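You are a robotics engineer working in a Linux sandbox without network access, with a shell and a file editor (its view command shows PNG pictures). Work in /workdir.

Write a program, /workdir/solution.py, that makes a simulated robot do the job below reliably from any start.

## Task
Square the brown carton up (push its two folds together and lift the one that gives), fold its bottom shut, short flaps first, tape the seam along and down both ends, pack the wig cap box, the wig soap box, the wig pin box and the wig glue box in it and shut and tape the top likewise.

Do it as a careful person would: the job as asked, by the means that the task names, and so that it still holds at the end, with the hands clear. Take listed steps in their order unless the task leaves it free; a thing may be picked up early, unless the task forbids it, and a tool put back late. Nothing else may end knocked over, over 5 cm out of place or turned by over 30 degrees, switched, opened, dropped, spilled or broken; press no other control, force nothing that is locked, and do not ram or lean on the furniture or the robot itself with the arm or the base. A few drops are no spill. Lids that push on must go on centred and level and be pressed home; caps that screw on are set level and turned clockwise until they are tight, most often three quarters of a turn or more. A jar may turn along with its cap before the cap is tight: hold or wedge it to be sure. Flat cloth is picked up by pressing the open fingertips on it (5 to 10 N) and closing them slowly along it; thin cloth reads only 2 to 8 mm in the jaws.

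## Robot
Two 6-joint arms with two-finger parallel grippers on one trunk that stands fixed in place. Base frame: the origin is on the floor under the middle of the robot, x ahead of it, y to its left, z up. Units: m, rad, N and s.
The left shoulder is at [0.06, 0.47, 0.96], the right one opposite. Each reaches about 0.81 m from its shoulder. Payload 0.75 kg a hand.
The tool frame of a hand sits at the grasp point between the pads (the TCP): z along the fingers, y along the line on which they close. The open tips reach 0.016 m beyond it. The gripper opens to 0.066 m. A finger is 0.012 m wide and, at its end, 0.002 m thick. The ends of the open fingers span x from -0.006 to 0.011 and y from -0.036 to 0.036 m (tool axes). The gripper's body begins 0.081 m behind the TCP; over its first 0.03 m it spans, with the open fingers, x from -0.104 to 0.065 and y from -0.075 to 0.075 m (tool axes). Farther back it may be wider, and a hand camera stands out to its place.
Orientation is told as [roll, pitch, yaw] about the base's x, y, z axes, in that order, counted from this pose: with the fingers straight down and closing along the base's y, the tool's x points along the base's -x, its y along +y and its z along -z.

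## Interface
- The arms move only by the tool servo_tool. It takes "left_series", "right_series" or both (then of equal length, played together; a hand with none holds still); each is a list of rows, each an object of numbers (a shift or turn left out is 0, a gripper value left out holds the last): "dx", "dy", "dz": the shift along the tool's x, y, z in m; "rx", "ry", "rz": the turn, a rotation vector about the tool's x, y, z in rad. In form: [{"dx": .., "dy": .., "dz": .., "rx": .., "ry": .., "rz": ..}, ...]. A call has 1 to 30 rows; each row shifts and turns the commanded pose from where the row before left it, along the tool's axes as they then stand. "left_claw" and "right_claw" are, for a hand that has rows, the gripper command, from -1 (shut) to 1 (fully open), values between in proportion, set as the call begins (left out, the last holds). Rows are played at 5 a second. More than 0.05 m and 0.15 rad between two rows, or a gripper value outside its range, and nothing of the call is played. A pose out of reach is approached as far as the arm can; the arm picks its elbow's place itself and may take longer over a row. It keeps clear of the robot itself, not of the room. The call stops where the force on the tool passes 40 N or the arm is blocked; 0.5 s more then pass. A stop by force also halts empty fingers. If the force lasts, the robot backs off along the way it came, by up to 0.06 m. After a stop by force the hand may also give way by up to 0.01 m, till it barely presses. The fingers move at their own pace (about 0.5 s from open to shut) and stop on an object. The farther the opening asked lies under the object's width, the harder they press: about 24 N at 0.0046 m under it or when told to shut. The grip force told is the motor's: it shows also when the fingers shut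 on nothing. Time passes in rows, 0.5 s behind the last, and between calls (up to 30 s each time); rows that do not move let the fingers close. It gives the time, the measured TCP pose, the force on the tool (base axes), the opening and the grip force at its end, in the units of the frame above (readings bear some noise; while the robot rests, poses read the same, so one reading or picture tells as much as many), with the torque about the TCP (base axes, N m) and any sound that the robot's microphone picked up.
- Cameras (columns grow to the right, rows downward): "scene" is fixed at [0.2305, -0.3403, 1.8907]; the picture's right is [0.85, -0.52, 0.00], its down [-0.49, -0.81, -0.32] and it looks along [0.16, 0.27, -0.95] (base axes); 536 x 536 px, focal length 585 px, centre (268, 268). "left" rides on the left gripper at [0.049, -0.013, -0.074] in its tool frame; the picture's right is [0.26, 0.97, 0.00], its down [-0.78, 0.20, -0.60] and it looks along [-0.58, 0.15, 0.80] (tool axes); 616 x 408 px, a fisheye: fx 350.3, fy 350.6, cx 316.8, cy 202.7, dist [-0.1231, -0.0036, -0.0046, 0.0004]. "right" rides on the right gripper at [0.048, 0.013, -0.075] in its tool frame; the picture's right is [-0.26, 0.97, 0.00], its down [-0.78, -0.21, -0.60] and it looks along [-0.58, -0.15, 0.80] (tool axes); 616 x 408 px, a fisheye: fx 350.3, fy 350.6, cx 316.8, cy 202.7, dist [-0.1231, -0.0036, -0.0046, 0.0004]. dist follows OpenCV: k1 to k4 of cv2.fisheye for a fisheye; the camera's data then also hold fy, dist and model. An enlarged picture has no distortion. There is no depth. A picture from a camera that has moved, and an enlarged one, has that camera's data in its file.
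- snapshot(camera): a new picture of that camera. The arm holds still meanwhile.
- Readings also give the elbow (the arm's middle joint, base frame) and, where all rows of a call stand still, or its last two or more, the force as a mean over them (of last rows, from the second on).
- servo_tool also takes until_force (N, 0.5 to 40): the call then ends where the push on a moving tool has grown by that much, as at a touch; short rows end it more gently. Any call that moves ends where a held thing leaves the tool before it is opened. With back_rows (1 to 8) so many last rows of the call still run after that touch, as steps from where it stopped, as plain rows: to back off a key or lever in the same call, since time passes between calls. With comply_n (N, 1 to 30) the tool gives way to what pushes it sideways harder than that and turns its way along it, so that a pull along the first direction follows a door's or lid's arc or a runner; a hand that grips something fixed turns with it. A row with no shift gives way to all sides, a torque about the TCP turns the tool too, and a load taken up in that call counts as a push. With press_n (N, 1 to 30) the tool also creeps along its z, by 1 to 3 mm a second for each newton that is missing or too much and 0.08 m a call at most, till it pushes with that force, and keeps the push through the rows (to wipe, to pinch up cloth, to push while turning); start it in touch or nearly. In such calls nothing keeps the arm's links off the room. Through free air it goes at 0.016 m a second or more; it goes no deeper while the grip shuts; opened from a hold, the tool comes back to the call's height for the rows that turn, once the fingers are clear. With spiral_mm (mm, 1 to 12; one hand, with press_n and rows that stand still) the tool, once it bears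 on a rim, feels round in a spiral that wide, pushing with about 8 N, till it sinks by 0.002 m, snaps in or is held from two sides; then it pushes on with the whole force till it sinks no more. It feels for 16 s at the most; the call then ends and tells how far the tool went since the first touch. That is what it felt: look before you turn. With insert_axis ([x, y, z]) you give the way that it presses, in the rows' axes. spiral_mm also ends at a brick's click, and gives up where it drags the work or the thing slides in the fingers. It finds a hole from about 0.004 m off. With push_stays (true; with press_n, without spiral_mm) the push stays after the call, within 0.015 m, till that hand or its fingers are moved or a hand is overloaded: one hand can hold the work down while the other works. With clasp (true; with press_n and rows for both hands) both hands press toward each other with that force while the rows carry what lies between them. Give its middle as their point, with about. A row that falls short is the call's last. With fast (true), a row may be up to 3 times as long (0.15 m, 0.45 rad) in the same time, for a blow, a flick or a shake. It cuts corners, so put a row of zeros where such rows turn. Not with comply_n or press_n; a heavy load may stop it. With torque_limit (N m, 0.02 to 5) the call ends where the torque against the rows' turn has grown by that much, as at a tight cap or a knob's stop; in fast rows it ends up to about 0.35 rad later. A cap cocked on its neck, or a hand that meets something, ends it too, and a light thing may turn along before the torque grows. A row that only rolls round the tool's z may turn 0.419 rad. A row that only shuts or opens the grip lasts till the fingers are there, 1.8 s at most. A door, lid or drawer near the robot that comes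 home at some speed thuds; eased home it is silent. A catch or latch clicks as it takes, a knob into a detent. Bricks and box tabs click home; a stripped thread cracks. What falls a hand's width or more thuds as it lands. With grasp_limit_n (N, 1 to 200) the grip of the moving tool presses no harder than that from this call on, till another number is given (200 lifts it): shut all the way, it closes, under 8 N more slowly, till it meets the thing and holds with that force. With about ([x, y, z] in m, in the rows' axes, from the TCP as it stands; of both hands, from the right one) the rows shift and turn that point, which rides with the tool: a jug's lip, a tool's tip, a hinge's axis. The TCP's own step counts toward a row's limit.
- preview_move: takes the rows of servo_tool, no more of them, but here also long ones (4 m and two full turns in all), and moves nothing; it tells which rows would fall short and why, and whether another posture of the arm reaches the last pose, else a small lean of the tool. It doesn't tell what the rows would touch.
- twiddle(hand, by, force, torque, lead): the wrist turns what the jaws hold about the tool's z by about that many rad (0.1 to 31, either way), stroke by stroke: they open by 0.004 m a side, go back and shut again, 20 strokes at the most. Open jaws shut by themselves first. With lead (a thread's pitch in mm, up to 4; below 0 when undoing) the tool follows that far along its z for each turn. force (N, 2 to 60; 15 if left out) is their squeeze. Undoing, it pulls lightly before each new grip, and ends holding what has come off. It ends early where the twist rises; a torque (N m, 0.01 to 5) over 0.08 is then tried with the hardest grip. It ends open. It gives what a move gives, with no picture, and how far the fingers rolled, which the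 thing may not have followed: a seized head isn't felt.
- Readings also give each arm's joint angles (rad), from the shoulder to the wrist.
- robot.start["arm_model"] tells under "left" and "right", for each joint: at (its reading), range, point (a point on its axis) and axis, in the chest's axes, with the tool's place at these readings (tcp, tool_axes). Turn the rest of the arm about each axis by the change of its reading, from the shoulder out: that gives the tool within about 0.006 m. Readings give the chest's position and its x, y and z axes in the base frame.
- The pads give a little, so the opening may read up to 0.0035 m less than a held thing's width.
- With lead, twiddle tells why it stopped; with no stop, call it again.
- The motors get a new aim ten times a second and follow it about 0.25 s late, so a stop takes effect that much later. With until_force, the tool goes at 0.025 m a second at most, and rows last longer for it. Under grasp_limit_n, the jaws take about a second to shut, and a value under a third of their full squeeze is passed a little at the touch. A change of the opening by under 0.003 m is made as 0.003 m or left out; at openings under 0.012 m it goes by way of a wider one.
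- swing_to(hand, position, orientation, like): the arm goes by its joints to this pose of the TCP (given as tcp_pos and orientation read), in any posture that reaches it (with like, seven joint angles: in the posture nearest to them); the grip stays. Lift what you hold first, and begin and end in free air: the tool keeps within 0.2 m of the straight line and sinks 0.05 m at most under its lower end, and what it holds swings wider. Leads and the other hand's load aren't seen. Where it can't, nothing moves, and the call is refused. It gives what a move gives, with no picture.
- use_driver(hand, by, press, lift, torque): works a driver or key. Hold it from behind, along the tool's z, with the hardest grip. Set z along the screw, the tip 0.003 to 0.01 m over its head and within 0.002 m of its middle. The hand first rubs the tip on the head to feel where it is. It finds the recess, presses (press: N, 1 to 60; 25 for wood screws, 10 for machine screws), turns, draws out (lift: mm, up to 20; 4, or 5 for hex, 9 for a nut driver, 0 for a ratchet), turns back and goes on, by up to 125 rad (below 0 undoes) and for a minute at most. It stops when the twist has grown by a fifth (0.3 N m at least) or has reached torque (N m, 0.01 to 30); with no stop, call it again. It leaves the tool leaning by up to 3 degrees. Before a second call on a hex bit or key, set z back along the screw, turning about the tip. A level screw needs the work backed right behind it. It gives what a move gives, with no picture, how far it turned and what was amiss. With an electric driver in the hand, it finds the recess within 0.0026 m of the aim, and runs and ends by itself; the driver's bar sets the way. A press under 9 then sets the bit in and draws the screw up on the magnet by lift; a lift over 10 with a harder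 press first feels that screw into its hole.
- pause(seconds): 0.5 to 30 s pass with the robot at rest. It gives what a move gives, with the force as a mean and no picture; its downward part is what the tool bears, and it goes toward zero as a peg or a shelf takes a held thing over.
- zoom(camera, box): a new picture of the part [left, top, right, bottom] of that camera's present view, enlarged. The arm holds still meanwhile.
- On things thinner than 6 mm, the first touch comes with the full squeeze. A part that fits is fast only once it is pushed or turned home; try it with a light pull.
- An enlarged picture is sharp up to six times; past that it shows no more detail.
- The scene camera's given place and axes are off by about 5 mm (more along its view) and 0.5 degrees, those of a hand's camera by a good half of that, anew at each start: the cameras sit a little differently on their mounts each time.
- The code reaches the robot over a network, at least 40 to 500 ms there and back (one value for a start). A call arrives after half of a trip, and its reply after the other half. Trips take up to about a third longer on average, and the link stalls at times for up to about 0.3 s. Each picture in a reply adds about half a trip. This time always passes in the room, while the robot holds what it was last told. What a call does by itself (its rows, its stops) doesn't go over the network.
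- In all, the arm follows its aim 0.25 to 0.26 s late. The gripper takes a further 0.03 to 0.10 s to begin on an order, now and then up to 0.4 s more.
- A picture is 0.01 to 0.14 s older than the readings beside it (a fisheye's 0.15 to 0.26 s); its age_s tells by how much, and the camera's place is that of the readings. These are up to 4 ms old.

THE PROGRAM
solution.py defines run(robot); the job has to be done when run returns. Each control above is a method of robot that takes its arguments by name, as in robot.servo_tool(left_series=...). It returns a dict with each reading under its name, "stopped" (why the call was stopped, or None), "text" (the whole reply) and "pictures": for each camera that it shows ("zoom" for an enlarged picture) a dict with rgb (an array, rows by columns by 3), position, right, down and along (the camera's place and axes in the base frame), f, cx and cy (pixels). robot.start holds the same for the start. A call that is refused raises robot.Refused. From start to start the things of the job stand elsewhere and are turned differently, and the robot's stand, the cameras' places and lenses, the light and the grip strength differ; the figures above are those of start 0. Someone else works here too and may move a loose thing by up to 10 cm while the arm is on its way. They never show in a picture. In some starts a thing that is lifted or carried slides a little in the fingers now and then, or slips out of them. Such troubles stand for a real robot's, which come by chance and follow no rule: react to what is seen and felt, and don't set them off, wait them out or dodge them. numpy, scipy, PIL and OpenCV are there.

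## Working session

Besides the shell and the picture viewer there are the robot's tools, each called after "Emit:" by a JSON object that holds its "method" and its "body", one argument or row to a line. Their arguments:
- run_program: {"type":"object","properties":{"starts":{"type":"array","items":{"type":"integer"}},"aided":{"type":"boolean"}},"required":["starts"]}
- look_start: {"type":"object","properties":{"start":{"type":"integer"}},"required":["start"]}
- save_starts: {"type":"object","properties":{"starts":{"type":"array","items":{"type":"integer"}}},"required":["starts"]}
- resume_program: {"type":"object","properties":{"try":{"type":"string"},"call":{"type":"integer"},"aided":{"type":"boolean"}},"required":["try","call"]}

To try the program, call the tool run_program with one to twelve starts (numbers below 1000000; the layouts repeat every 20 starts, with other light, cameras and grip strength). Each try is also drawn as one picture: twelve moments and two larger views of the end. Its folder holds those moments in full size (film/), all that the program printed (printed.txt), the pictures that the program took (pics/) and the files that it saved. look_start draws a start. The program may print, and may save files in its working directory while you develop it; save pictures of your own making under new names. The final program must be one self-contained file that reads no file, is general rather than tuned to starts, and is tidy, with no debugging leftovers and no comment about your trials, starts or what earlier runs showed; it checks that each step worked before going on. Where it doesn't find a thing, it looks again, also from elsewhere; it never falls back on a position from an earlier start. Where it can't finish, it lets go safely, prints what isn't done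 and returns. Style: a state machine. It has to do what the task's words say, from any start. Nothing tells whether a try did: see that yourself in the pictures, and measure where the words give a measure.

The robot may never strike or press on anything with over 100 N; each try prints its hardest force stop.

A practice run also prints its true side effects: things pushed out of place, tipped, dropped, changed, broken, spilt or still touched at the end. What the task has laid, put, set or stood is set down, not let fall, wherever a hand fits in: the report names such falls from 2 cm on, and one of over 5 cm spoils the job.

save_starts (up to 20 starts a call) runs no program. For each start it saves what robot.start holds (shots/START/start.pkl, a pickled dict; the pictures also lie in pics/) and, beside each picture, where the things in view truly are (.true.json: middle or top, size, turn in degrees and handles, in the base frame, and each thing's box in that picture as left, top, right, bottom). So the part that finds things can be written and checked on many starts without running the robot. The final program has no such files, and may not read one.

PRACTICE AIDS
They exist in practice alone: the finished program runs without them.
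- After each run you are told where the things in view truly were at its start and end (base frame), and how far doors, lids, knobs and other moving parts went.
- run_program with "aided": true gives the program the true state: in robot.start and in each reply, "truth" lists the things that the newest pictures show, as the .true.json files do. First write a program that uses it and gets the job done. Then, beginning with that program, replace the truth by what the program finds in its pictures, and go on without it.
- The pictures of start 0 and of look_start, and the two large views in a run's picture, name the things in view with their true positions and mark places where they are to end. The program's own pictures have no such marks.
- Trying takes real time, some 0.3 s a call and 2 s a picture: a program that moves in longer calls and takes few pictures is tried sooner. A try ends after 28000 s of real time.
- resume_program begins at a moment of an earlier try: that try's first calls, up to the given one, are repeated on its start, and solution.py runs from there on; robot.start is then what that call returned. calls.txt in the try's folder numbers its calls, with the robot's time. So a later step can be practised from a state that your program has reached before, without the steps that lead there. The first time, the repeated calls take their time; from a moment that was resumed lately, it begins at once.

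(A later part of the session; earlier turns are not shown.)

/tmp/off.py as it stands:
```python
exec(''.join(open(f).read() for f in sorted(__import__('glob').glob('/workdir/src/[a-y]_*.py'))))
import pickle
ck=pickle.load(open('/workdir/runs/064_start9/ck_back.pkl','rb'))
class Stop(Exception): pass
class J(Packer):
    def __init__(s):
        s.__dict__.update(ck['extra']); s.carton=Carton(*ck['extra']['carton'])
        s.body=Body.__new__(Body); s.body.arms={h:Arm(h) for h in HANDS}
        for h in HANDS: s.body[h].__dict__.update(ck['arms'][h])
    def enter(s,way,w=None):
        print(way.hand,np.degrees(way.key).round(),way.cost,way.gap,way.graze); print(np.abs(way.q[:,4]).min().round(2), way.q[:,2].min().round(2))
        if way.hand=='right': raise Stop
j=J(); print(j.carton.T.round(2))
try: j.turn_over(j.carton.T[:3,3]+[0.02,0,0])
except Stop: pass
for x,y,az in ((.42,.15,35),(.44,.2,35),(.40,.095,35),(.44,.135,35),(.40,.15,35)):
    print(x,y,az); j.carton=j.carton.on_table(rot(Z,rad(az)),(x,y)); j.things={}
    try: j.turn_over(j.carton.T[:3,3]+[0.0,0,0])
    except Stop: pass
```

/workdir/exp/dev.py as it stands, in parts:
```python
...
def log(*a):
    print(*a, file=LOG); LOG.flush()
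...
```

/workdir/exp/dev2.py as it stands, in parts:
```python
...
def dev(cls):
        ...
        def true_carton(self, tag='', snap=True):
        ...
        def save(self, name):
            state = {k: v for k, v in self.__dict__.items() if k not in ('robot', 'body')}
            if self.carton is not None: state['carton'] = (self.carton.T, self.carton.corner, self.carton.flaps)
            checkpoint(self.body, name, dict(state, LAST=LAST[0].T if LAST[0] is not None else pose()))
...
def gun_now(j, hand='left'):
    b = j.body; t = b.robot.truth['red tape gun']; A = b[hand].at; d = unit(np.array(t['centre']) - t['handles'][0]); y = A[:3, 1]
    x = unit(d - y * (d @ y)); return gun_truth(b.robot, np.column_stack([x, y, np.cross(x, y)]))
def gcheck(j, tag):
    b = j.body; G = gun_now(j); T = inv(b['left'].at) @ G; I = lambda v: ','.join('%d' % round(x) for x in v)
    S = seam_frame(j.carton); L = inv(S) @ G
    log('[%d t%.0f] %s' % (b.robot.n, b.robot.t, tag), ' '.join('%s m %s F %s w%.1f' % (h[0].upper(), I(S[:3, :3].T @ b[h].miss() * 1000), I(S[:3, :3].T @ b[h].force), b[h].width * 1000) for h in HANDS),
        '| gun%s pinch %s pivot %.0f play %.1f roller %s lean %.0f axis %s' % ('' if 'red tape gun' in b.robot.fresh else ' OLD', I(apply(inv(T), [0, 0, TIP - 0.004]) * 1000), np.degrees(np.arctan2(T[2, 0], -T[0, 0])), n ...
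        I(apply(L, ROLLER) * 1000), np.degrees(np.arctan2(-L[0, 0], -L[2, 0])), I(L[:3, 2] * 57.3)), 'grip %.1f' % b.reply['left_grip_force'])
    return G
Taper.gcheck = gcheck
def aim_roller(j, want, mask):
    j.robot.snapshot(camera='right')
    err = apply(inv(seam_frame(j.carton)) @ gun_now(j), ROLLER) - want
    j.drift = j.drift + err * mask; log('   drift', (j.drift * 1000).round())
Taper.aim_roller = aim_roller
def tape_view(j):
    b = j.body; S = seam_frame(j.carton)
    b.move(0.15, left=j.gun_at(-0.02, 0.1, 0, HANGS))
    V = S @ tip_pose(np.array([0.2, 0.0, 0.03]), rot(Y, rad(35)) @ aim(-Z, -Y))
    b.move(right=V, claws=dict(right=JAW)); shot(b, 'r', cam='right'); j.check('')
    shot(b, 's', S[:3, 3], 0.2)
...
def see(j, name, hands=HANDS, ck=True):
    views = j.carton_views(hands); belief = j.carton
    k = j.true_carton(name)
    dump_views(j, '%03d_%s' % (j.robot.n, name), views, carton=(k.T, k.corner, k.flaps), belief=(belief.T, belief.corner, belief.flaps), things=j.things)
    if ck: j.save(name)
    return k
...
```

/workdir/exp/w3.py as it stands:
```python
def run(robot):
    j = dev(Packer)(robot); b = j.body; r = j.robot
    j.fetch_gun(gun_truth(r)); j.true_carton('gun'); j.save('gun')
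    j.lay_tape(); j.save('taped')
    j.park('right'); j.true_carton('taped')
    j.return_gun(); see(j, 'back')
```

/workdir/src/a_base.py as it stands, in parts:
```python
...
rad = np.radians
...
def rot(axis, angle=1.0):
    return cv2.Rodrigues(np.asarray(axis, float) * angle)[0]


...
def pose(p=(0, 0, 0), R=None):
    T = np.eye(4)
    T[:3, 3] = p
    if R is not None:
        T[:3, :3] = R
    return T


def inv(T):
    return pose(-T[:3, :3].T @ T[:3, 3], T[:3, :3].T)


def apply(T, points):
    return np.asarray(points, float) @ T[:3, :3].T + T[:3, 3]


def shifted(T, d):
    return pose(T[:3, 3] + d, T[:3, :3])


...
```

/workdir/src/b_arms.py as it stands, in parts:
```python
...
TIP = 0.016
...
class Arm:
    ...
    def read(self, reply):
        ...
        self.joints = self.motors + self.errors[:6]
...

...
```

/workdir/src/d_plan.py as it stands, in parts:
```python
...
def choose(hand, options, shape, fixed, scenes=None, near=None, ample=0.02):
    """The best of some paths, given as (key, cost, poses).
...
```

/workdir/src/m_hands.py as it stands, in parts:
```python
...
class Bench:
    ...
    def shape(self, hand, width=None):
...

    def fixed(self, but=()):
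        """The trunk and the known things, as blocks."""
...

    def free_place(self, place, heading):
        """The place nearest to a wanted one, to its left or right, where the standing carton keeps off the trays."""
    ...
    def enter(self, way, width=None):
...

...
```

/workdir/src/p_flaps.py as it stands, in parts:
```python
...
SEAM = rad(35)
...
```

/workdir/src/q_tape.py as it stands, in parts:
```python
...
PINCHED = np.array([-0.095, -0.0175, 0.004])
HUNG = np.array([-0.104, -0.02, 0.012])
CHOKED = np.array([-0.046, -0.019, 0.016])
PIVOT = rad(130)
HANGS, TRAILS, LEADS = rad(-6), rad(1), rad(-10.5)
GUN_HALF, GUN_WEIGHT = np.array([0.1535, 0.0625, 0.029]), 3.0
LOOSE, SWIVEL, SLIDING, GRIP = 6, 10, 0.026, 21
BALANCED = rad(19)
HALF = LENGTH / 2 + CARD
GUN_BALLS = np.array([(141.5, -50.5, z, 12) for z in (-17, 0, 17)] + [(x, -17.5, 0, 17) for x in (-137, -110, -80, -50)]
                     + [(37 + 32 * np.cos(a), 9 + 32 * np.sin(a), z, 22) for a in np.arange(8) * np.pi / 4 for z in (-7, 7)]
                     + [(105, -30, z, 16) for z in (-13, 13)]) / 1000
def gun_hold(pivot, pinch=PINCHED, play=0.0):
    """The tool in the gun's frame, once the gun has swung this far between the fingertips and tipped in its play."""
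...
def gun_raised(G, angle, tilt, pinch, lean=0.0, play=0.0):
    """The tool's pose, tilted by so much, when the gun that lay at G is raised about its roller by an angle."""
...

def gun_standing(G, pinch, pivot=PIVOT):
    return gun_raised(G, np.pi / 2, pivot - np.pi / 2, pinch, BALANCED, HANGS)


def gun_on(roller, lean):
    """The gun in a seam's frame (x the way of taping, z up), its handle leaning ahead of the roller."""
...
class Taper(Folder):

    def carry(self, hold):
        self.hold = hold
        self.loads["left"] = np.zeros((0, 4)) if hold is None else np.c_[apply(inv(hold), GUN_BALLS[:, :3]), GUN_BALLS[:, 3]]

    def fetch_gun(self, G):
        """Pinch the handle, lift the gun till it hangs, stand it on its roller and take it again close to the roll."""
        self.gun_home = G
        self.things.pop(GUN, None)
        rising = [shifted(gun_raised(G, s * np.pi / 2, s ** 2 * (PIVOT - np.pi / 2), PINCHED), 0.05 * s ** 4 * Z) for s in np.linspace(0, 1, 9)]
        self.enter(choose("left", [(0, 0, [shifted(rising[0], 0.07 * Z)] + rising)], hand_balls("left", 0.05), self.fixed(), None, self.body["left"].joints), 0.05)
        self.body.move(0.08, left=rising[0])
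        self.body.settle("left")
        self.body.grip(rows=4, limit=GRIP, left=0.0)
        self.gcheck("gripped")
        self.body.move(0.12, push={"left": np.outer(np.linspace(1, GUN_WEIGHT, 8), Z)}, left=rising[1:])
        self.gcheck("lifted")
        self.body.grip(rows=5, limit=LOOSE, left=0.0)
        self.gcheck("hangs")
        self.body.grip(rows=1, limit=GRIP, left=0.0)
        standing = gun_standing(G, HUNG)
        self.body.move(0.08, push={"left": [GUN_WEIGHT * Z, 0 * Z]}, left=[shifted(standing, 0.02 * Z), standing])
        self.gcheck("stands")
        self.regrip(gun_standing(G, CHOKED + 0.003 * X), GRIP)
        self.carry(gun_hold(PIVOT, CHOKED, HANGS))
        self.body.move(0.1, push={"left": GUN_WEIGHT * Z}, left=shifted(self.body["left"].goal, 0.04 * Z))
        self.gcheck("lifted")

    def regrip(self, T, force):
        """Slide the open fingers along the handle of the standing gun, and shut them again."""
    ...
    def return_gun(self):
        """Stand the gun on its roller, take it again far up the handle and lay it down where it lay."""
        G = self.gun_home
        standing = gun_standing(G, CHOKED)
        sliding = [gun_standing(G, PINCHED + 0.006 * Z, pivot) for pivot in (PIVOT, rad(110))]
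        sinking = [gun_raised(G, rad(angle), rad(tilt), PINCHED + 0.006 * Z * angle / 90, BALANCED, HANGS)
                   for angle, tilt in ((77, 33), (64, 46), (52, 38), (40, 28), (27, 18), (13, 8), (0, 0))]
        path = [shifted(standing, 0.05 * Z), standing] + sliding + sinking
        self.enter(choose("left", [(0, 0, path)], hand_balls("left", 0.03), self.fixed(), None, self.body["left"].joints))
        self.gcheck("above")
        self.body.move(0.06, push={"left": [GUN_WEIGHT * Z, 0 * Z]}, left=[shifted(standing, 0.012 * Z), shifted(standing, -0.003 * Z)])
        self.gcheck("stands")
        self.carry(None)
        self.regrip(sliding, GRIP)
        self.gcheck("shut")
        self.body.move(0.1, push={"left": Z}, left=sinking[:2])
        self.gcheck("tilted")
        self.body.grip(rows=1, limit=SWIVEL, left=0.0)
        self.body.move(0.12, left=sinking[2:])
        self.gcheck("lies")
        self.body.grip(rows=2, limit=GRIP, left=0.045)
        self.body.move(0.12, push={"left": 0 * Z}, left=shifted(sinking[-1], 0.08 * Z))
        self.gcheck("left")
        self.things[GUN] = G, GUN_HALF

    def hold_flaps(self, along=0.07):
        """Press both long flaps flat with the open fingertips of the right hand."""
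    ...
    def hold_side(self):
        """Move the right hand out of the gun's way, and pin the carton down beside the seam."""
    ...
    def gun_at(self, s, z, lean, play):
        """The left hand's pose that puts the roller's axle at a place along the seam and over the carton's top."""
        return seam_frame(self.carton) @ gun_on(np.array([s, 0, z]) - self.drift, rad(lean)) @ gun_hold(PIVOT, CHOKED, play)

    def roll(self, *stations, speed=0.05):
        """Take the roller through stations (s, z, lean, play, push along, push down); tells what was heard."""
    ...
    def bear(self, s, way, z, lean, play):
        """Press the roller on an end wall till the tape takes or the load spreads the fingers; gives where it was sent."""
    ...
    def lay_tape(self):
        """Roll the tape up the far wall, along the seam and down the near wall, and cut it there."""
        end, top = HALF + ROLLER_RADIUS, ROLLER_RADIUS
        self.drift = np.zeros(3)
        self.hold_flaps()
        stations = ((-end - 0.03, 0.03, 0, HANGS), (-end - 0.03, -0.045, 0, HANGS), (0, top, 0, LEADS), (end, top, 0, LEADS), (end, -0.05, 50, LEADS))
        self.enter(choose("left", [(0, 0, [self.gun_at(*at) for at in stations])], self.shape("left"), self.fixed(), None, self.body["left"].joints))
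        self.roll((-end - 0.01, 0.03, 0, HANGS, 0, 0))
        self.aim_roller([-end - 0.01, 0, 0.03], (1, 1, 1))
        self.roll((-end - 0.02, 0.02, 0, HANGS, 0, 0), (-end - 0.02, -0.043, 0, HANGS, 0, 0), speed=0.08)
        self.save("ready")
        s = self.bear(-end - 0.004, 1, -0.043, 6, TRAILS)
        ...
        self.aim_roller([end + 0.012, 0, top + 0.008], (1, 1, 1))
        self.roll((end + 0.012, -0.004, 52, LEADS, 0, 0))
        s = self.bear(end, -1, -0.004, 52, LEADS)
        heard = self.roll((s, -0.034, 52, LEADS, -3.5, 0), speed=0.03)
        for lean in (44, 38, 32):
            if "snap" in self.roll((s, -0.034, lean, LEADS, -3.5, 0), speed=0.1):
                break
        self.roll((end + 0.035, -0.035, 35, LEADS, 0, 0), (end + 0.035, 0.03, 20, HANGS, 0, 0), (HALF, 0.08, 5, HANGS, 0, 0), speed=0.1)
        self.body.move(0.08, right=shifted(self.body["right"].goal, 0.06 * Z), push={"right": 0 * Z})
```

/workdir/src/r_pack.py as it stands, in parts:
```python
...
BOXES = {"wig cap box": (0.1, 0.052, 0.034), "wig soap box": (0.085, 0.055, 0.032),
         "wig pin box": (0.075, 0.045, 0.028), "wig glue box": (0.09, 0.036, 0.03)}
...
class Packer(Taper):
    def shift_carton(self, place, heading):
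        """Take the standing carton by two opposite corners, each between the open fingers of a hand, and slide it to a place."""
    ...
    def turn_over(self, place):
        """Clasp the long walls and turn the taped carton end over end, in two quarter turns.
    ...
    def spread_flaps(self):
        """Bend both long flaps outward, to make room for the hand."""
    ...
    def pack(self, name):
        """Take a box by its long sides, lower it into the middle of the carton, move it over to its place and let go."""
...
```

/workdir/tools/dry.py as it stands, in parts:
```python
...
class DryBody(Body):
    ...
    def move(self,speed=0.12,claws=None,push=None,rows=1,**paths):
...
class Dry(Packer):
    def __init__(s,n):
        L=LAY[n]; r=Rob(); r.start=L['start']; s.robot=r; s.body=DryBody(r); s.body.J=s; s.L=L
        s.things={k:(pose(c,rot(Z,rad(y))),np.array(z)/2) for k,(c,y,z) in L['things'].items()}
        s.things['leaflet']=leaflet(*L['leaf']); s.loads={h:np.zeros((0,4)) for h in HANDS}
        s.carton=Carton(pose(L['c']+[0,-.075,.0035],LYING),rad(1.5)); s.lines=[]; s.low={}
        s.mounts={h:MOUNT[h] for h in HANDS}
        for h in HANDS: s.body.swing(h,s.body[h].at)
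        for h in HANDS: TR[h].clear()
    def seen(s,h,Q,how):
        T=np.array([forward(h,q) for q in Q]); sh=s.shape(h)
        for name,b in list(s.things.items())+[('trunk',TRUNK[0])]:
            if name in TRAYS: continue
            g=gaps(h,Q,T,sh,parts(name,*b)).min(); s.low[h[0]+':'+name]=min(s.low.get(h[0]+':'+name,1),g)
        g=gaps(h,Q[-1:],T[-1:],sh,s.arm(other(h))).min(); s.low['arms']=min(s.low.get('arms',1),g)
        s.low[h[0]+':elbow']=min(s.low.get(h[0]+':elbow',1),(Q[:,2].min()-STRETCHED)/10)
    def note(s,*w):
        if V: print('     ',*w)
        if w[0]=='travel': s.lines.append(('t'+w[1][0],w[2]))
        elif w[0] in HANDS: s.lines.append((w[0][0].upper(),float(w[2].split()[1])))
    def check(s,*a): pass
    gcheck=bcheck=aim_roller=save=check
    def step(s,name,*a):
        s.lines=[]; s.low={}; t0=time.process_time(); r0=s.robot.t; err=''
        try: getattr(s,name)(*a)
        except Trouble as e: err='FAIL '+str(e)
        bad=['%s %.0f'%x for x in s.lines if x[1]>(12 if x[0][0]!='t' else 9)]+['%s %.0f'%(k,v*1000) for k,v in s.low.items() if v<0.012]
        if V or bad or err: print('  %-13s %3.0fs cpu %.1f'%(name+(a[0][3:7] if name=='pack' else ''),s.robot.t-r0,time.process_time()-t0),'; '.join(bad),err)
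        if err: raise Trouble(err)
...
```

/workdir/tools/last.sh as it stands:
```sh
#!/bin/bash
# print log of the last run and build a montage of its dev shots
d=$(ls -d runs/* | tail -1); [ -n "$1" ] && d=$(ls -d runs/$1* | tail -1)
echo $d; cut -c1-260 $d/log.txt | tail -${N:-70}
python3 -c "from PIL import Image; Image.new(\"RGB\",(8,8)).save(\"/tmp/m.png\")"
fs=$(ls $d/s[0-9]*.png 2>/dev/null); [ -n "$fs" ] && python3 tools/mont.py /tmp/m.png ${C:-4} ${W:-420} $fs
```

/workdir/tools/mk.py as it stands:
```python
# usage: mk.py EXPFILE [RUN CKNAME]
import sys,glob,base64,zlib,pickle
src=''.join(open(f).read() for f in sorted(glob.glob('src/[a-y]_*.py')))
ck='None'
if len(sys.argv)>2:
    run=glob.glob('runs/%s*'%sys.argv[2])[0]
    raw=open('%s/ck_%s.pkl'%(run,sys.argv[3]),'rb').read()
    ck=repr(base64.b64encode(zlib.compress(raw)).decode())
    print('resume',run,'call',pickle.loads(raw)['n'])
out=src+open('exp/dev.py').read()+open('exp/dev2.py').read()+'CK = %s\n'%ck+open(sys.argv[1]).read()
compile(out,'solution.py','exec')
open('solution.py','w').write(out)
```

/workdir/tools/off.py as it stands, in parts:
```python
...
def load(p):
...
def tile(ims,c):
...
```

```bash
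cd /workdir
python3 - <<'E'
import re
s=open('src/q_tape.py').read()
s=s.replace('''HUNG = np.array([-0.104, -0.02, 0.012])
CHOKED = np.array([-0.046, -0.019, 0.016])''','''HUNG = np.array([-0.107, -0.02, 0.018])
CHOKED = np.array([-0.046, -0.019, 0.012])''')
s=s.replace("HANGS, TRAILS, LEADS = rad(-6), rad(1), rad(-10.5)","HANGS, RIDES, TRAILS, LEADS = rad([-3, 0, 4, -7])")
s=s.replace("BALANCED = rad(19)","UPRIGHT, BALANCED = rad(15), rad(19)")
s=s.replace('''def gun_standing(G, pinch, pivot=PIVOT):
    return gun_raised(G, np.pi / 2, pivot - np.pi / 2, pinch, BALANCED, HANGS)''','''def gun_standing(G, pinch, pivot, lean):
    return gun_raised(G, np.pi / 2, pivot - np.pi / 2, pinch, lean)''')
s=s.replace('''    def carry(self, hold):
        self.hold = hold
        self.loads["left"] = np.zeros((0, 4)) if hold is None else np.c_[apply(inv(hold), GUN_BALLS[:, :3]), GUN_BALLS[:, 3]]
''','''    def carry(self, pivot, pinch):
        self.pivot, self.pinch = pivot, pinch
        self.loads["left"] = np.c_[apply(inv(gun_hold(pivot, pinch, HANGS)), GUN_BALLS[:, :3]), GUN_BALLS[:, 3]]
''')
s=s.replace("standing = gun_standing(G, HUNG)","standing = gun_standing(G, HUNG, PIVOT, UPRIGHT)")
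s=s.replace("self.regrip(gun_standing(G, CHOKED + 0.003 * X), GRIP)\n        self.carry(gun_hold(PIVOT, CHOKED, HANGS))","self.regrip(gun_standing(G, CHOKED, PIVOT, UPRIGHT - rad(8)) @ pose(R=rot(gun_hold(PIVOT)[2, :3], 0)), GRIP)\n        self.carry(PIVOT, CHOKED)")
s=s.replace("gun_standing(G, CHOKED, PIVOT, UPRIGHT - rad(8)) @ pose(R=rot(gun_hold(PIVOT)[2, :3], 0))","gun_standing(G, CHOKED + 0.008 * X * 0, PIVOT, UPRIGHT)")
s=s.replace("CHOKED + 0.008 * X * 0","CHOKED")
s=s.replace('''        standing = gun_standing(G, CHOKED)
        sliding = [gun_standing(G, PINCHED + 0.006 * Z, pivot) for pivot in (PIVOT, rad(110))]
        sinking = [gun_raised(G, rad(angle), rad(tilt), PINCHED + 0.006 * Z * angle / 90, BALANCED, HANGS)''','''        standing = gun_standing(G, self.pinch, self.pivot, BALANCED - HANGS)
        sliding = [gun_standing(G, PINCHED + 0.006 * Z, pivot, BALANCED) for pivot in (PIVOT, rad(110))]
        sinking = [gun_raised(G, rad(angle), rad(tilt), PINCHED + 0.006 * Z * angle / 90, BALANCED)''')
s=s.replace('''        G = self.gun_home
        standing''','''        G = self.gun_home
        self.measure_gun()
        standing''')
s=s.replace("self.carry(None)",'self.loads["left"] = np.zeros((0, 4))')
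s=s.replace("gun_on(np.array([s, 0, z]) - self.drift, rad(lean)) @ gun_hold(PIVOT, CHOKED, play)","gun_on(np.array([s, 0, z]), rad(lean)) @ gun_hold(self.pivot, self.pinch, play)")
a=s.index("        self.drift = np.zeros(3)"); b=s.index("        self.body.move(0.08, right=shifted(self.body[\"right\"].goal, 0.06 * Z), push")
s=s[:a]+'''        self.measure_gun()
        self.hold_flaps()
        stations = ((-end - 0.03, 0.03, 0, HANGS), (-end - 0.03, -0.045, 0, HANGS), (0, top, 8, RIDES), (end, top, 8, RIDES), (end, -0.05, 52, LEADS))
        self.enter(choose("left", [(0, 0, [self.gun_at(*at) for at in stations])], self.shape("left"), self.fixed(), None, self.body["left"].joints))
        self.roll((-end - 0.02, 0.02, 0, HANGS, 0, 0), (-end - 0.02, -0.043, 0, HANGS, 0, 0), speed=0.08)
        self.save("ready")
        s = self.bear(-end - 0.004, 1, -0.043, 10, TRAILS)
        heard = self.roll((s, -0.004, 10, TRAILS, 3.5, 0), speed=0.03)
        self.roll((-end, 0.002, 6, RIDES, 0, 0), (-end, 0.022, 6, RIDES, 0, 0), (-HALF + 0.005, 0.022, 6, RIDES, 0, 0))
        self.roll((-HALF + 0.005, top, 8, RIDES, 0, 6))
        self.roll((-0.045, top, 8, RIDES, 0, 7))
        self.hold_side()
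        self.roll((0.06, top, 8, RIDES, 0, 7))
        self.roll((HALF - 0.008, top, 8, RIDES, 0, 6))
        self.save("corner")
        self.roll((HALF - 0.008, top + 0.015, 15, RIDES, 0, 0), (end + 0.012, top + 0.008, 54, HANGS, 0, 0), speed=0.1)
        self.roll((end + 0.012, -0.006, 54, HANGS, 0, 0))
        s = self.bear(end, -1, -0.006, 52, LEADS)
        heard = self.roll((s, -0.04, 52, LEADS, -3.5, 0), speed=0.03)
        for lean in (44, 38, 32):
            if "snap" in self.roll((s, -0.04, lean, LEADS, -3.5, 0), speed=0.1):
                break
        self.roll((end + 0.035, -0.035, 35, LEADS, 0, 0), (end + 0.035, 0.03, 20, HANGS, 0, 0), (HALF, 0.08, 5, HANGS, 0, 0), speed=0.1)
'''+s[b:]
open('src/q_tape.py','w').write(s)
s=open('exp/dev2.py').read()
s=s.replace("I(L[:3, 2] * 57.3)), 'grip %.1f'","I(L[:3, 2] * 57.3)), 'own %.0f %.0f' % (np.degrees(np.arctan2(G[2, 1], -G[2, 0])), np.degrees(np.arcsin(G[2, 2]))), 'grip %.1f'")
a=s.index("def aim_roller"); b=s.index("def tape_view")
s=s[:a]+'''def measure_gun(j):
    j.robot.snapshot(camera='right')
    T = inv(j.body['left'].at) @ gun_now(j)
    j.carry(np.arctan2(T[2, 0], -T[0, 0]) % (2 * np.pi), apply(inv(T), [0, 0, TIP - 0.004])); log('   measured', np.degrees(j.pivot), j.pinch)
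Taper.measure_gun = measure_gun
'''+s[b:]
open('exp/dev2.py','w').write(s)
E
grep -n "aim_roller" -r tools/*.py; sed -i 's/aim_roller/measure_gun/' tools/dry.py; grep -n measure_gun tools/dry.py; python3 tools/mk.py exp/w3.py 085_start9 long
```

```text
tools/dry.py:58:    gcheck=bcheck=aim_roller=save=check
58:    gcheck=bcheck=measure_gun=save=check
resume runs/085_start9 call 140
```

Emit:
{"method": "resume_program", "body": {
  "try": "085_start9",
  "call": 140,
  "aided": true
}}

```text
start 9: the program ran to its end; ended at 318 s after 60 calls; force stops 0; side effects: none; picture: runs/087_start9/film.png
truly, at the start (base frame, m): brown carton middle [0.4, 0.165, 0.742], turned -90.0 degrees; wig cap box middle [0.278, -0.202, 0.761], turned -97.0 degrees; brown carton inside top [0.355, 0.165, 0.818], turned -90.0 degrees; wig soap box middle [0.364, -0.209, 0.76], turned -95.0 degrees; wig pin box middle [0.446, -0.216, 0.758], turned -94.0 degrees; wig glue box middle [0.517, -0.222, 0.759], turned -92.0 degrees; brown carton left bottom flap middle [0.315, 0.2, 0.748], turned to 0.0 degrees (shut 90.0, open 0.0); brown carton front bottom flap middle [0.311, 0.165, 0.742], turned to 0.0 degrees (shut 90.0, open 0.0); brown carton left wall middle [0.4, 0.2, 0.748], turned to 2.0 degrees (shut 90.0, open 0.0); brown carton back bottom flap middle [0.311, 0.015, 0.751], turned to 0.0 degrees (shut 90.0, open 0.0); order tray middle [0.398, -0.212, 0.745], turned -95.0 degrees; brown carton back wall middle [0.4, 0.015, 0.751], turned to 178.0 degrees (shut 90.0, open 0.0); brown carton left top flap middle [0.485, 0.2, 0.748], turned to 0.0 degrees (shut 90.0, open 0.0); brown carton front top flap middle [0.489, 0.165, 0.742], turned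 to 0.0 degrees (shut 90.0, open 0.0); brown carton back top flap middle [0.489, 0.015, 0.751], turned to 0.0 degrees (shut 90.0, open 0.0); red tape gun middle [0.401, 0.418, 0.773], turned -4.0 degrees
truly, at the end (base frame, m): brown carton middle [0.351, 0.178, 0.866], turned -148.0 degrees; wig cap box middle [0.278, -0.202, 0.761], turned -97.0 degrees; brown carton inside top [0.391, 0.113, 0.911], turned -148.0 degrees; wig soap box middle [0.364, -0.209, 0.76], turned -95.0 degrees; wig pin box middle [0.446, -0.216, 0.758], turned -94.0 degrees; wig glue box middle [0.517, -0.222, 0.759], turned -92.0 degrees; brown carton right bottom flap middle [0.326, 0.071, 0.91], turned to 95.5 degrees (shut 90.0, open 0.0); brown carton front bottom flap middle [0.371, 0.146, 0.917], turned to 90.4 degrees (shut 90.0, open 0.0); brown carton back bottom flap middle [0.406, 0.077, 0.917], turned to 90.5 degrees (shut 90.0, open 0.0); brown carton right wall middle [0.293, 0.053, 0.866], turned to 87.6 degrees (shut 90.0, open 0.0); brown carton left bottom flap middle [0.45, 0.151, 0.911], turned to 93.8 degrees (shut 90.0, open 0.0); brown carton back wall middle [0.426, 0.044, 0.866], turned to 92.4 degrees (shut 90.0, open 0.0); brown carton left wall middle [0.484, 0.17, 0.866], turned to 87.6 degrees (shut 90.0, open 0.0); red tape gun middle [0.392, 0.421, 0.773], turned -3.0 degrees; brown carton front top flap middle [0.351, 0.178, 0.778], turned to 1.2 degrees (shut 90.0, open 0.0); packing tray middle [0.406, 0.417, 0.745], turned -94.0 degrees
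truly, parts that move: brown carton left bottom flap turns from 90 (shut) to 0 (open) degrees: 0 at the start, 0 to 93.8 on the way, 93.8 at the end; brown carton front bottom flap turns from 90 (shut) to 0 (open) degrees: 0 at the start, 0 to 90.5 on the way, 90.4 at the end; brown carton left wall turns from 90 (shut) to 0 (open) degrees: 2 at the start, 2 to 87.6 on the way, 87.6 at the end; brown carton back bottom flap turns from 90 (shut) to 0 (open) degrees: 0 at the start, 0 to 90.5 on the way, 90.5 at the end; brown carton back wall turns from 90 (shut) to 0 (open) degrees: 178 at the start, 92.4 to 178 on the way, 92.4 at the end; brown carton left top flap turns from 90 (shut) to 0 (open) degrees: 0 at the start, 0 to 0 on the way, 0 at the end; brown carton front top flap turns from 90 (shut) to 0 (open) degrees: 0 at the start, 0 to 5.8 on the way, 1.2 at the end; brown carton back top flap turns from 90 (shut) to 0 (open) degrees: 0 at the start, -3.9 to 0.5 on the way, 0.5 at the end
```

```bash
cd /workdir; N=100 tools/last.sh | grep -v -E "^    travel|checkpoint" | sed -E 's/ F [-0-9,]+//g' | cut -c1-200
```

```text
runs/087_start9
    left 0 cost 0.5 gap 23 graze inf [-0.25 -0.09  2.41  0.    0.82 -0.18] [-0.09 -0.14  1.92  0.02  0.67 -0.03]
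[144 t230] gripped L m 0,0,-1 w21.7 R m 2,1,0 w65.8 | gun pinch -95,-19,3 pivot -0 play -0.2 roller -259,-129,-144 lean 90 axis 0,0,57 own 88 90 grip 20.2
[145 t234] lifted L m 1,-2,1 w21.7 R m 2,1,1 w65.8 | gun pinch -101,-20,9 pivot 106 play -0.6 roller -327,-131,-100 lean 20 axis -43,30,23 own -1 24 grip 20.7
[146 t235] hangs L m -1,-1,3 w22.0 R m 2,1,1 w65.8 | gun pinch -106,-20,8 pivot 133 play -0.6 roller -244,-192,-122 lean -2 axis -48,31,-2 own -0 -2 grip 6.8
[148 t238] stands L m 1,0,0 w21.7 R m 2,1,1 w65.8 | gun pinch -107,-19,9 pivot 133 play -0.4 roller -244,-183,-164 lean 6 axis -47,33,-3 own 14 -3 grip 19.6
[149 t240] open L m 1,0,-1 w26.1 R m 2,1,2 w65.8 | gun pinch -104,-20,12 pivot 132 play -10.8 roller -224,-143,-164 lean 1 axis -50,28,-1 own 4 -1 grip 0.8
[150 t241] slid L m 0,4,9 w27.8 R m 2,1,2 w65.8 | gun pinch -56,-20,15 pivot 132 play -12.6 roller -228,-143,-164 lean 1 axis -52,23,0 own 2 -0 grip 6.5
[152 t244] lifted L m 0,0,0 w23.5 R m 3,1,2 w65.8 | gun pinch -56,-21,15 pivot 126 play -5.9 roller -249,-162,-135 lean 8 axis -48,31,4 own 8 4 grip 17.9
[153 t244] gun L 502,379,994 m 0,-1,0 w24 R 317,-135,1117 m -2,-2,2 w66
     carton 387,111,866 ex az32 el0 ez 0,0,-100 corner 87.5 bottom 51,94,51,96 top 2,0,0,0 (err 1 n9)
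   measured 126.32848080919243 [-0.0553 -0.0205  0.0146]
    right (35, -1) cost 0.5 gap 99 graze inf [ 1.24  0.55  1.05 -0.42  1.08  0.79] [ 1.24  0.6   1.23 -0.49  0.88  0.91]
    left 0 cost 1.7 gap 73 graze inf [-0.39  0.38  0.85 -0.33  1.37  0.62] [-1.74  0.51  1.37  1.16  1.46 -0.63]
[160 t255] [-0.146, -0.043, 0.0, -0.052, 0.0, 0.0] L m 0,-1,0 w22.6 R m 0,-4,-4 w51.0 | gun pinch -56,-19,17 pivot 125 play -4.3 roller -138,4,-43 lean -1 axis -6,57,1 own -1 1 grip 18.2
[161 t257] [-0.13, -0.043, 10.0, 0.07, 3.5, 0.0] L m 1,0,2 w22.0 R m 0,-4,-4 w51.0 | gun pinch -57,-17,18 pivot 124 play 2.3 roller -125,3,-43 lean 10 axis 4,57,2 own 10 2 grip 18.9
  .. call 162 servo_tool ['heard: rip']
[162 t258] [-0.124, -0.043, 10.0, 0.07, 3.5, 0.0] L m -1,0,2 w22.3 R m 0,-4,-4 w51.0 | gun pinch -56,-18,18 pivot 124 play 3.1 roller -126,4,-43 lean 11 axis 3,57,2 own 11 2 grip 20.3
  .. call 163 servo_tool ['heard: rip']
[163 t260] [-0.119, -0.004, 10.0, 0.07, 3.5, 0.0] L m -1,-2,2 w22.6 R m 0,-4,-4 w51.0 | gun pinch -57,-18,18 pivot 123 play 4.0 roller -124,6,-4 lean 12 axis 2,57,3 own 12 3 grip 20.4
[164 t262] [-0.108, 0.022, 6.0, 0.0, 0.0, 0.0] L m 0,-2,1 w21.7 R m 0,-3,-4 w51.0 | gun pinch -58,-18,18 pivot 123 play 0.5 roller -108,6,20 lean 6 axis -1,57,3 own 6 3 grip 18.1
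  .. call 165 servo_tool ['heard: rip']
[165 t263] [-0.108, 0.012, 8.0, 0.0, 0.0, 6.0] L m -1,-1,2 w21.7 R m 0,-3,-4 w51.0 | gun pinch -58,-18,18 pivot 125 play -0.0 roller -108,3,10 lean 8 axis 1,57,2 own 8 2 grip 18.1
  .. call 166 servo_tool ['heard: rip']
[166 t265] [-0.045, 0.012, 8.0, 0.0, 0.0, 7.0] L m -3,-1,2 w21.7 R m 0,-3,-4 w51.0 | gun pinch -58,-19,18 pivot 125 play -0.5 roller -48,2,10 lean 8 axis 0,57,2 own 8 2 grip 18.5
  .. call 170 servo_tool ['heard: rip, rip']
[170 t273] [0.06, 0.012, 8.0, 0.0, 0.0, 7.0] L m -2,-1,1 w21.7 R m 1,-3,-3 w0.0 | gun pinch -57,-18,17 pivot 125 play -0.5 roller 59,-1,10 lean 8 axis 0,57,1 own 8 1 grip 18.5
  .. call 171 servo_tool ['heard: rip']
[171 t275] [0.106, 0.012, 8.0, 0.0, 0.0, 6.0] L m -3,0,1 w21.7 R m 1,-3,-3 w0.0 | gun pinch -57,-18,18 pivot 126 play 0.1 roller 102,-3,10 lean 9 axis 1,57,0 own 9 0 grip 18.9
[172 t278] [0.138, 0.02, 54.0, -0.052, 0.0, 0.0] L m -2,-2,2 w21.7 R m 1,-3,-3 w0.0 | gun pinch -58,-19,18 pivot 127 play -0.8 roller 132,-7,21 lean 55 axis 0,57,0 own 55 0 grip 18.1
[173 t279] [0.138, -0.006, 54.0, -0.052, 0.0, 0.0] L m 0,-1,3 w21.7 R m 1,-3,-3 w0.0 | gun pinch -58,-19,18 pivot 126 play -0.5 roller 132,-1,-2 lean 56 axis 0,57,1 own 56 1 grip 18.1
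  .. call 174 servo_tool ['heard: rip']
[174 t281] [0.126, -0.006, 52.0, -0.122, -3.5, 0.0] L m 0,-1,2 w22.9 R m 0,-3,-3 w0.0 | gun pinch -59,-20,18 pivot 125 play -5.9 roller 125,3,-9 lean 51 axis 1,57,2 own 51 2 grip 19.7
  .. call 175 servo_tool ['heard: rip']
[175 t283] [0.12, -0.04, 52.0, -0.122, -3.5, 0.0] L m 2,-3,2 w23.2 R m 0,-3,-3 w0.0 | gun pinch -59,-19,18 pivot 124 play -6.7 roller 126,4,-46 lean 50 axis 1,57,3 own 50 3 grip 20.6
  .. call 176 servo_tool ['heard: snap']
[176 t284] [0.12, -0.04, 44.0, -0.122, -3.5, 0.0] L m 2,-2,1 w23.5 R m -1,-3,-3 w0.0 | gun pinch -59,-19,18 pivot 125 play -6.5 roller 125,3,-46 lean 43 axis 0,57,3 own 43 3 grip 20.5
[177 t287] [0.114, 0.08, 5.0, -0.052, 0.0, 0.0] L m 0,-2,1 w22.6 R m -1,-3,-3 w0.0 | gun pinch -58,-18,18 pivot 123 play -3.9 roller 119,9,78 lean 4 axis 1,57,4 own 4 4 grip 18.1
    right (0, 340) cost 0.1 gap 133 graze inf [ 0.66  0.07  1.42  0.62  1.47 -0.03] [ 0.66  0.07  1.42  0.62  1.47 -0.03]
[181 t292] taped L 301,55,1212 m -1,2,3 w23 R 317,-128,1116 m 0,-2,-1 w66
     carton 388,111,866 ex az32 el-0 ez 0,0,-100 corner 87.6 bottom 90,94,90,96 top 1,0,0,0 (err 1 n8)
   measured 122.7921744294911 [-0.0585 -0.0197  0.018 ]
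    left 0 cost 0.4 gap 23 graze inf [-0.48  0.1   1.75  0.67  0.96 -0.6 ] [-0.25  0.14  2.47 -0.    0.53 -0.18]
[184 t296] above L m 0,0,0 w21.7 R m 1,2,-1 w65.8 | gun pinch -61,-20,16 pivot 127 play -0.5 roller -237,-189,-112 lean 9 axis -48,31,-3 own 20 -3 grip 19.2
[185 t298] stands L m -1,1,5 w22.0 R m 1,2,-1 w65.8 | gun pinch -61,-19,16 pivot 127 play -0.3 roller -242,-191,-163 lean 10 axis -47,32,-3 own 22 -3 grip 18.9
[186 t299] open L m 0,1,2 w26.1 R m 2,2,0 w65.8 | gun pinch -59,-22,18 pivot 126 play -0.1 roller -243,-192,-164 lean 11 axis -48,32,-2 own 22 -2 grip 0.9
[187 t301] slid L m 0,0,0 w25.8 R m 2,2,0 w65.8 | gun pinch -97,-22,15 pivot 111 play -0.2 roller -243,-194,-165 lean 10 axis -49,30,0 own 19 -0 grip 0.2
[188 t303] shut L m 0,0,0 w21.7 R m 2,2,0 w65.8 | gun pinch -96,-20,16 pivot 111 play 0.1 roller -242,-194,-165 lean 11 axis -46,33,-1 own 19 -1 grip 18.3
[189 t305] tilted L m 0,1,-1 w21.7 R m 2,2,0 w65.8 | gun pinch -95,-20,15 pivot 111 play 0.3 roller -239,-195,-157 lean 26 axis -43,29,24 own 9 25 grip 18.2
[191 t309] lies L m 1,0,2 w22.0 R m 2,2,1 w65.8 | gun pinch -89,-19,9 pivot -4 play -0.2 roller -253,-137,-132 lean 95 axis 4,-2,57 own 170 86 grip 10.8
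[193 t311] left L m 1,0,0 w44.9 R m 3,2,1 w65.8 | gun pinch -87,-18,84 pivot -0 play 1.3 roller -254,-141,-144 lean 90 axis 0,0,57 own -94 90 grip 0.1
    left (0, 300) cost 0.5 gap 223 graze inf [ 0.27 -0.26  2.11 -1.12  1.72 -0.39] [ 0.27 -0.26  2.11 -1.12  1.72 -0.39]
    right (0, 340) cost 0.0 gap 208 graze inf [ 0.66  0.08  1.42  0.62  1.47 -0.03] [ 0.66  0.08  1.42  0.62  1.47 -0.03]
[200 t317] back L 316,356,1110 m 0,1,3 w66 R 316,-129,1122 m -2,-2,5 w66
     carton 388,111,866 ex az32 el-0 ez 0,0,-100 corner 87.6 bottom 90,94,90,96 top 1,0,0,0 (err 1 n8)
```

```bash
cd /workdir
python3 - <<'E'
s=open('src/q_tape.py').read()
s=s.replace("HANGS, RIDES, TRAILS, LEADS = rad([-3, 0, 4, -7])","FREE, TRAILS, LEADS = rad([0, 3, -6])")
s=s.replace("UPRIGHT, BALANCED = rad(15), rad(19)","BALANCED = rad(21)")
s=s.replace("UPRIGHT","BALANCED").replace("BALANCED - HANGS","BALANCED").replace("HANGS","FREE").replace("RIDES","FREE")
s=s.replace("def gun_standing(G, pinch, pivot, lean):\n    return gun_raised(G, np.pi / 2, pivot - np.pi / 2, pinch, lean)","def gun_standing(G, pinch, pivot):\n    return gun_raised(G, np.pi / 2, pivot - np.pi / 2, pinch, BALANCED)")
s=s.replace(", PIVOT, BALANCED)",", PIVOT)").replace("self.pivot, BALANCED)","self.pivot)").replace("pivot, BALANCED) for","pivot) for")
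s=s.replace("HUNG = np.array([-0.107, -0.02, 0.018])","HUNG = np.array([-0.107, -0.02, 0.014])")
open('src/q_tape.py','w').write(s)
E
grep -n "gun_standing" src/q_tape.py
cat > exp/w4.py <<'E'
def run(robot):
    j = dev(Packer)(robot); b = j.body; r = j.robot
    tape = j.free_place([0.39, 0.105], SEAM)
    j.turn_over(tape + [0.01, 0]); see(j, 'upright')
    j.shift_carton(j.free_place([0.39, 0.0], 0), 0); see(j, 'shifted')
    j.spread_flaps(); see(j, 'spread')
    for name in BOXES:
        j.pack(name); j.true_carton('')
    see(j, 'packed')
E
python3 tools/mk.py exp/w4.py 087_start9 back
cat > /tmp/v.py <<'E'
exec(open('/workdir/tools/off.py').read())
d=load(sys.argv[1]); save(tile([v.rgb for v in d['views']],2))
E
python3 /tmp/v.py runs/087_start9/v_200_back.pkl
```

```text
35:def gun_standing(G, pinch, pivot):
70:        standing = gun_standing(G, HUNG, PIVOT)
73:        self.regrip(gun_standing(G, CHOKED, PIVOT), GRIP)
90:        standing = gun_standing(G, self.pinch, self.pivot)
91:        sliding = [gun_standing(G, PINCHED + 0.006 * Z, pivot) for pivot in (PIVOT, rad(110))]
resume runs/087_start9 call 200
```

View /tmp/m.png

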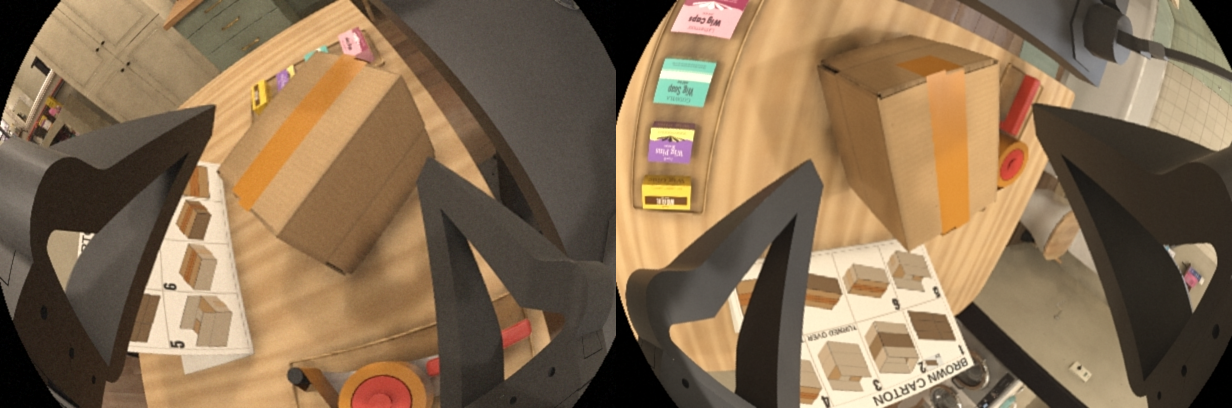

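Emit:
{"method": "resume_program", "body": {
  "try": "087_start9",
  "call": 200,
  "aided": true
}}

```text
start 9: the program ran to its end; ended at 516 s after 121 calls; force stops 0; side effects: none; picture: runs/088_start9/film.png
truly, at the start (base frame, m): brown carton middle [0.4, 0.165, 0.742], turned -90.0 degrees; wig cap box middle [0.278, -0.202, 0.761], turned -97.0 degrees; brown carton inside top [0.355, 0.165, 0.818], turned -90.0 degrees; wig soap box middle [0.364, -0.209, 0.76], turned -95.0 degrees; wig pin box middle [0.446, -0.216, 0.758], turned -94.0 degrees; wig glue box middle [0.517, -0.222, 0.759], turned -92.0 degrees; brown carton left bottom flap middle [0.315, 0.2, 0.748], turned to 0.0 degrees (shut 90.0, open 0.0); brown carton front bottom flap middle [0.311, 0.165, 0.742], turned to 0.0 degrees (shut 90.0, open 0.0); brown carton left wall middle [0.4, 0.2, 0.748], turned to 2.0 degrees (shut 90.0, open 0.0); brown carton back bottom flap middle [0.311, 0.015, 0.751], turned to 0.0 degrees (shut 90.0, open 0.0); order tray middle [0.398, -0.212, 0.745], turned -95.0 degrees; brown carton back wall middle [0.4, 0.015, 0.751], turned to 178.0 degrees (shut 90.0, open 0.0); brown carton left top flap middle [0.485, 0.2, 0.748], turned to 0.0 degrees (shut 90.0, open 0.0); brown carton front top flap middle [0.489, 0.165, 0.742], turned to 0.0 degrees (shut 90.0, open 0.0); brown carton back top flap middle [0.489, 0.015, 0.751], turned to 0.0 degrees (shut 90.0, open 0.0); red tape gun middle [0.401, 0.418, 0.773], turned -4.0 degrees
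truly, at the end (base frame, m): brown carton middle [0.381, 0.078, 0.792], turned -1.0 degrees; wig cap box middle [0.381, 0.014, 0.761], turned -92.0 degrees; wig soap box middle [0.453, 0.017, 0.763], turned -90.0 degrees; wig pin box middle [0.365, -0.227, 0.758], turned -92.0 degrees; wig glue box middle [0.38, 0.024, 0.793], turned -90.0 degrees; brown carton front top flap middle [0.381, 0.099, 0.875], turned to -33.1 degrees (shut 90.0, open 0.0); brown carton back top flap middle [0.385, -0.099, 0.873], turned to -37.3 degrees (shut 90.0, open 0.0); brown carton left top flap middle [0.271, 0.003, 0.877], turned to 0.0 degrees (shut 90.0, open 0.0); brown carton back wall middle [0.385, -0.075, 0.792], turned to 92.4 degrees (shut 90.0, open 0.0); order tray middle [0.398, -0.212, 0.745], turned -95.0 degrees; red tape gun middle [0.392, 0.421, 0.773], turned -3.0 degrees; brown carton right top flap middle [0.495, 0.0, 0.877], turned to 0.2 degrees (shut 90.0, open 0.0); brown carton left wall middle [0.271, 0.003, 0.792], turned to 87.6 degrees (shut 90.0, open 0.0); packing tray middle [0.406, 0.417, 0.745], turned -94.0 degrees; brown carton front bottom flap middle [0.381, 0.04, 0.742], turned to 90.3 degrees (shut 90.0, open 0.0); brown carton back bottom flap middle [0.386, -0.037, 0.742], turned to 90.4 degrees (shut 90.0, open 0.0)
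truly, parts that move: brown carton left bottom flap turns from 90 (shut) to 0 (open) degrees: 0 at the start, 0 to 93.8 on the way, 91.1 at the end; brown carton front bottom flap turns from 90 (shut) to 0 (open) degrees: 0 at the start, 0 to 90.5 on the way, 90.3 at the end; brown carton left wall turns from 90 (shut) to 0 (open) degrees: 2 at the start, 2 to 87.6 on the way, 87.6 at the end; brown carton back bottom flap turns from 90 (shut) to 0 (open) degrees: 0 at the start, 0 to 90.5 on the way, 90.4 at the end; brown carton back wall turns from 90 (shut) to 0 (open) degrees: 178 at the start, 92.4 to 178 on the way, 92.4 at the end; brown carton left top flap turns from 90 (shut) to 0 (open) degrees: 0 at the start, 0 to 0 on the way, 0 at the end; brown carton front top flap turns from 90 (shut) to 0 (open) degrees: 0 at the start, -68.6 to 5.8 on the way, -33.1 at the end; brown carton back top flap turns from 90 (shut) to 0 (open) degrees: 0 at the start, -76.6 to 0.5 on the way, -37.3 at the end
```

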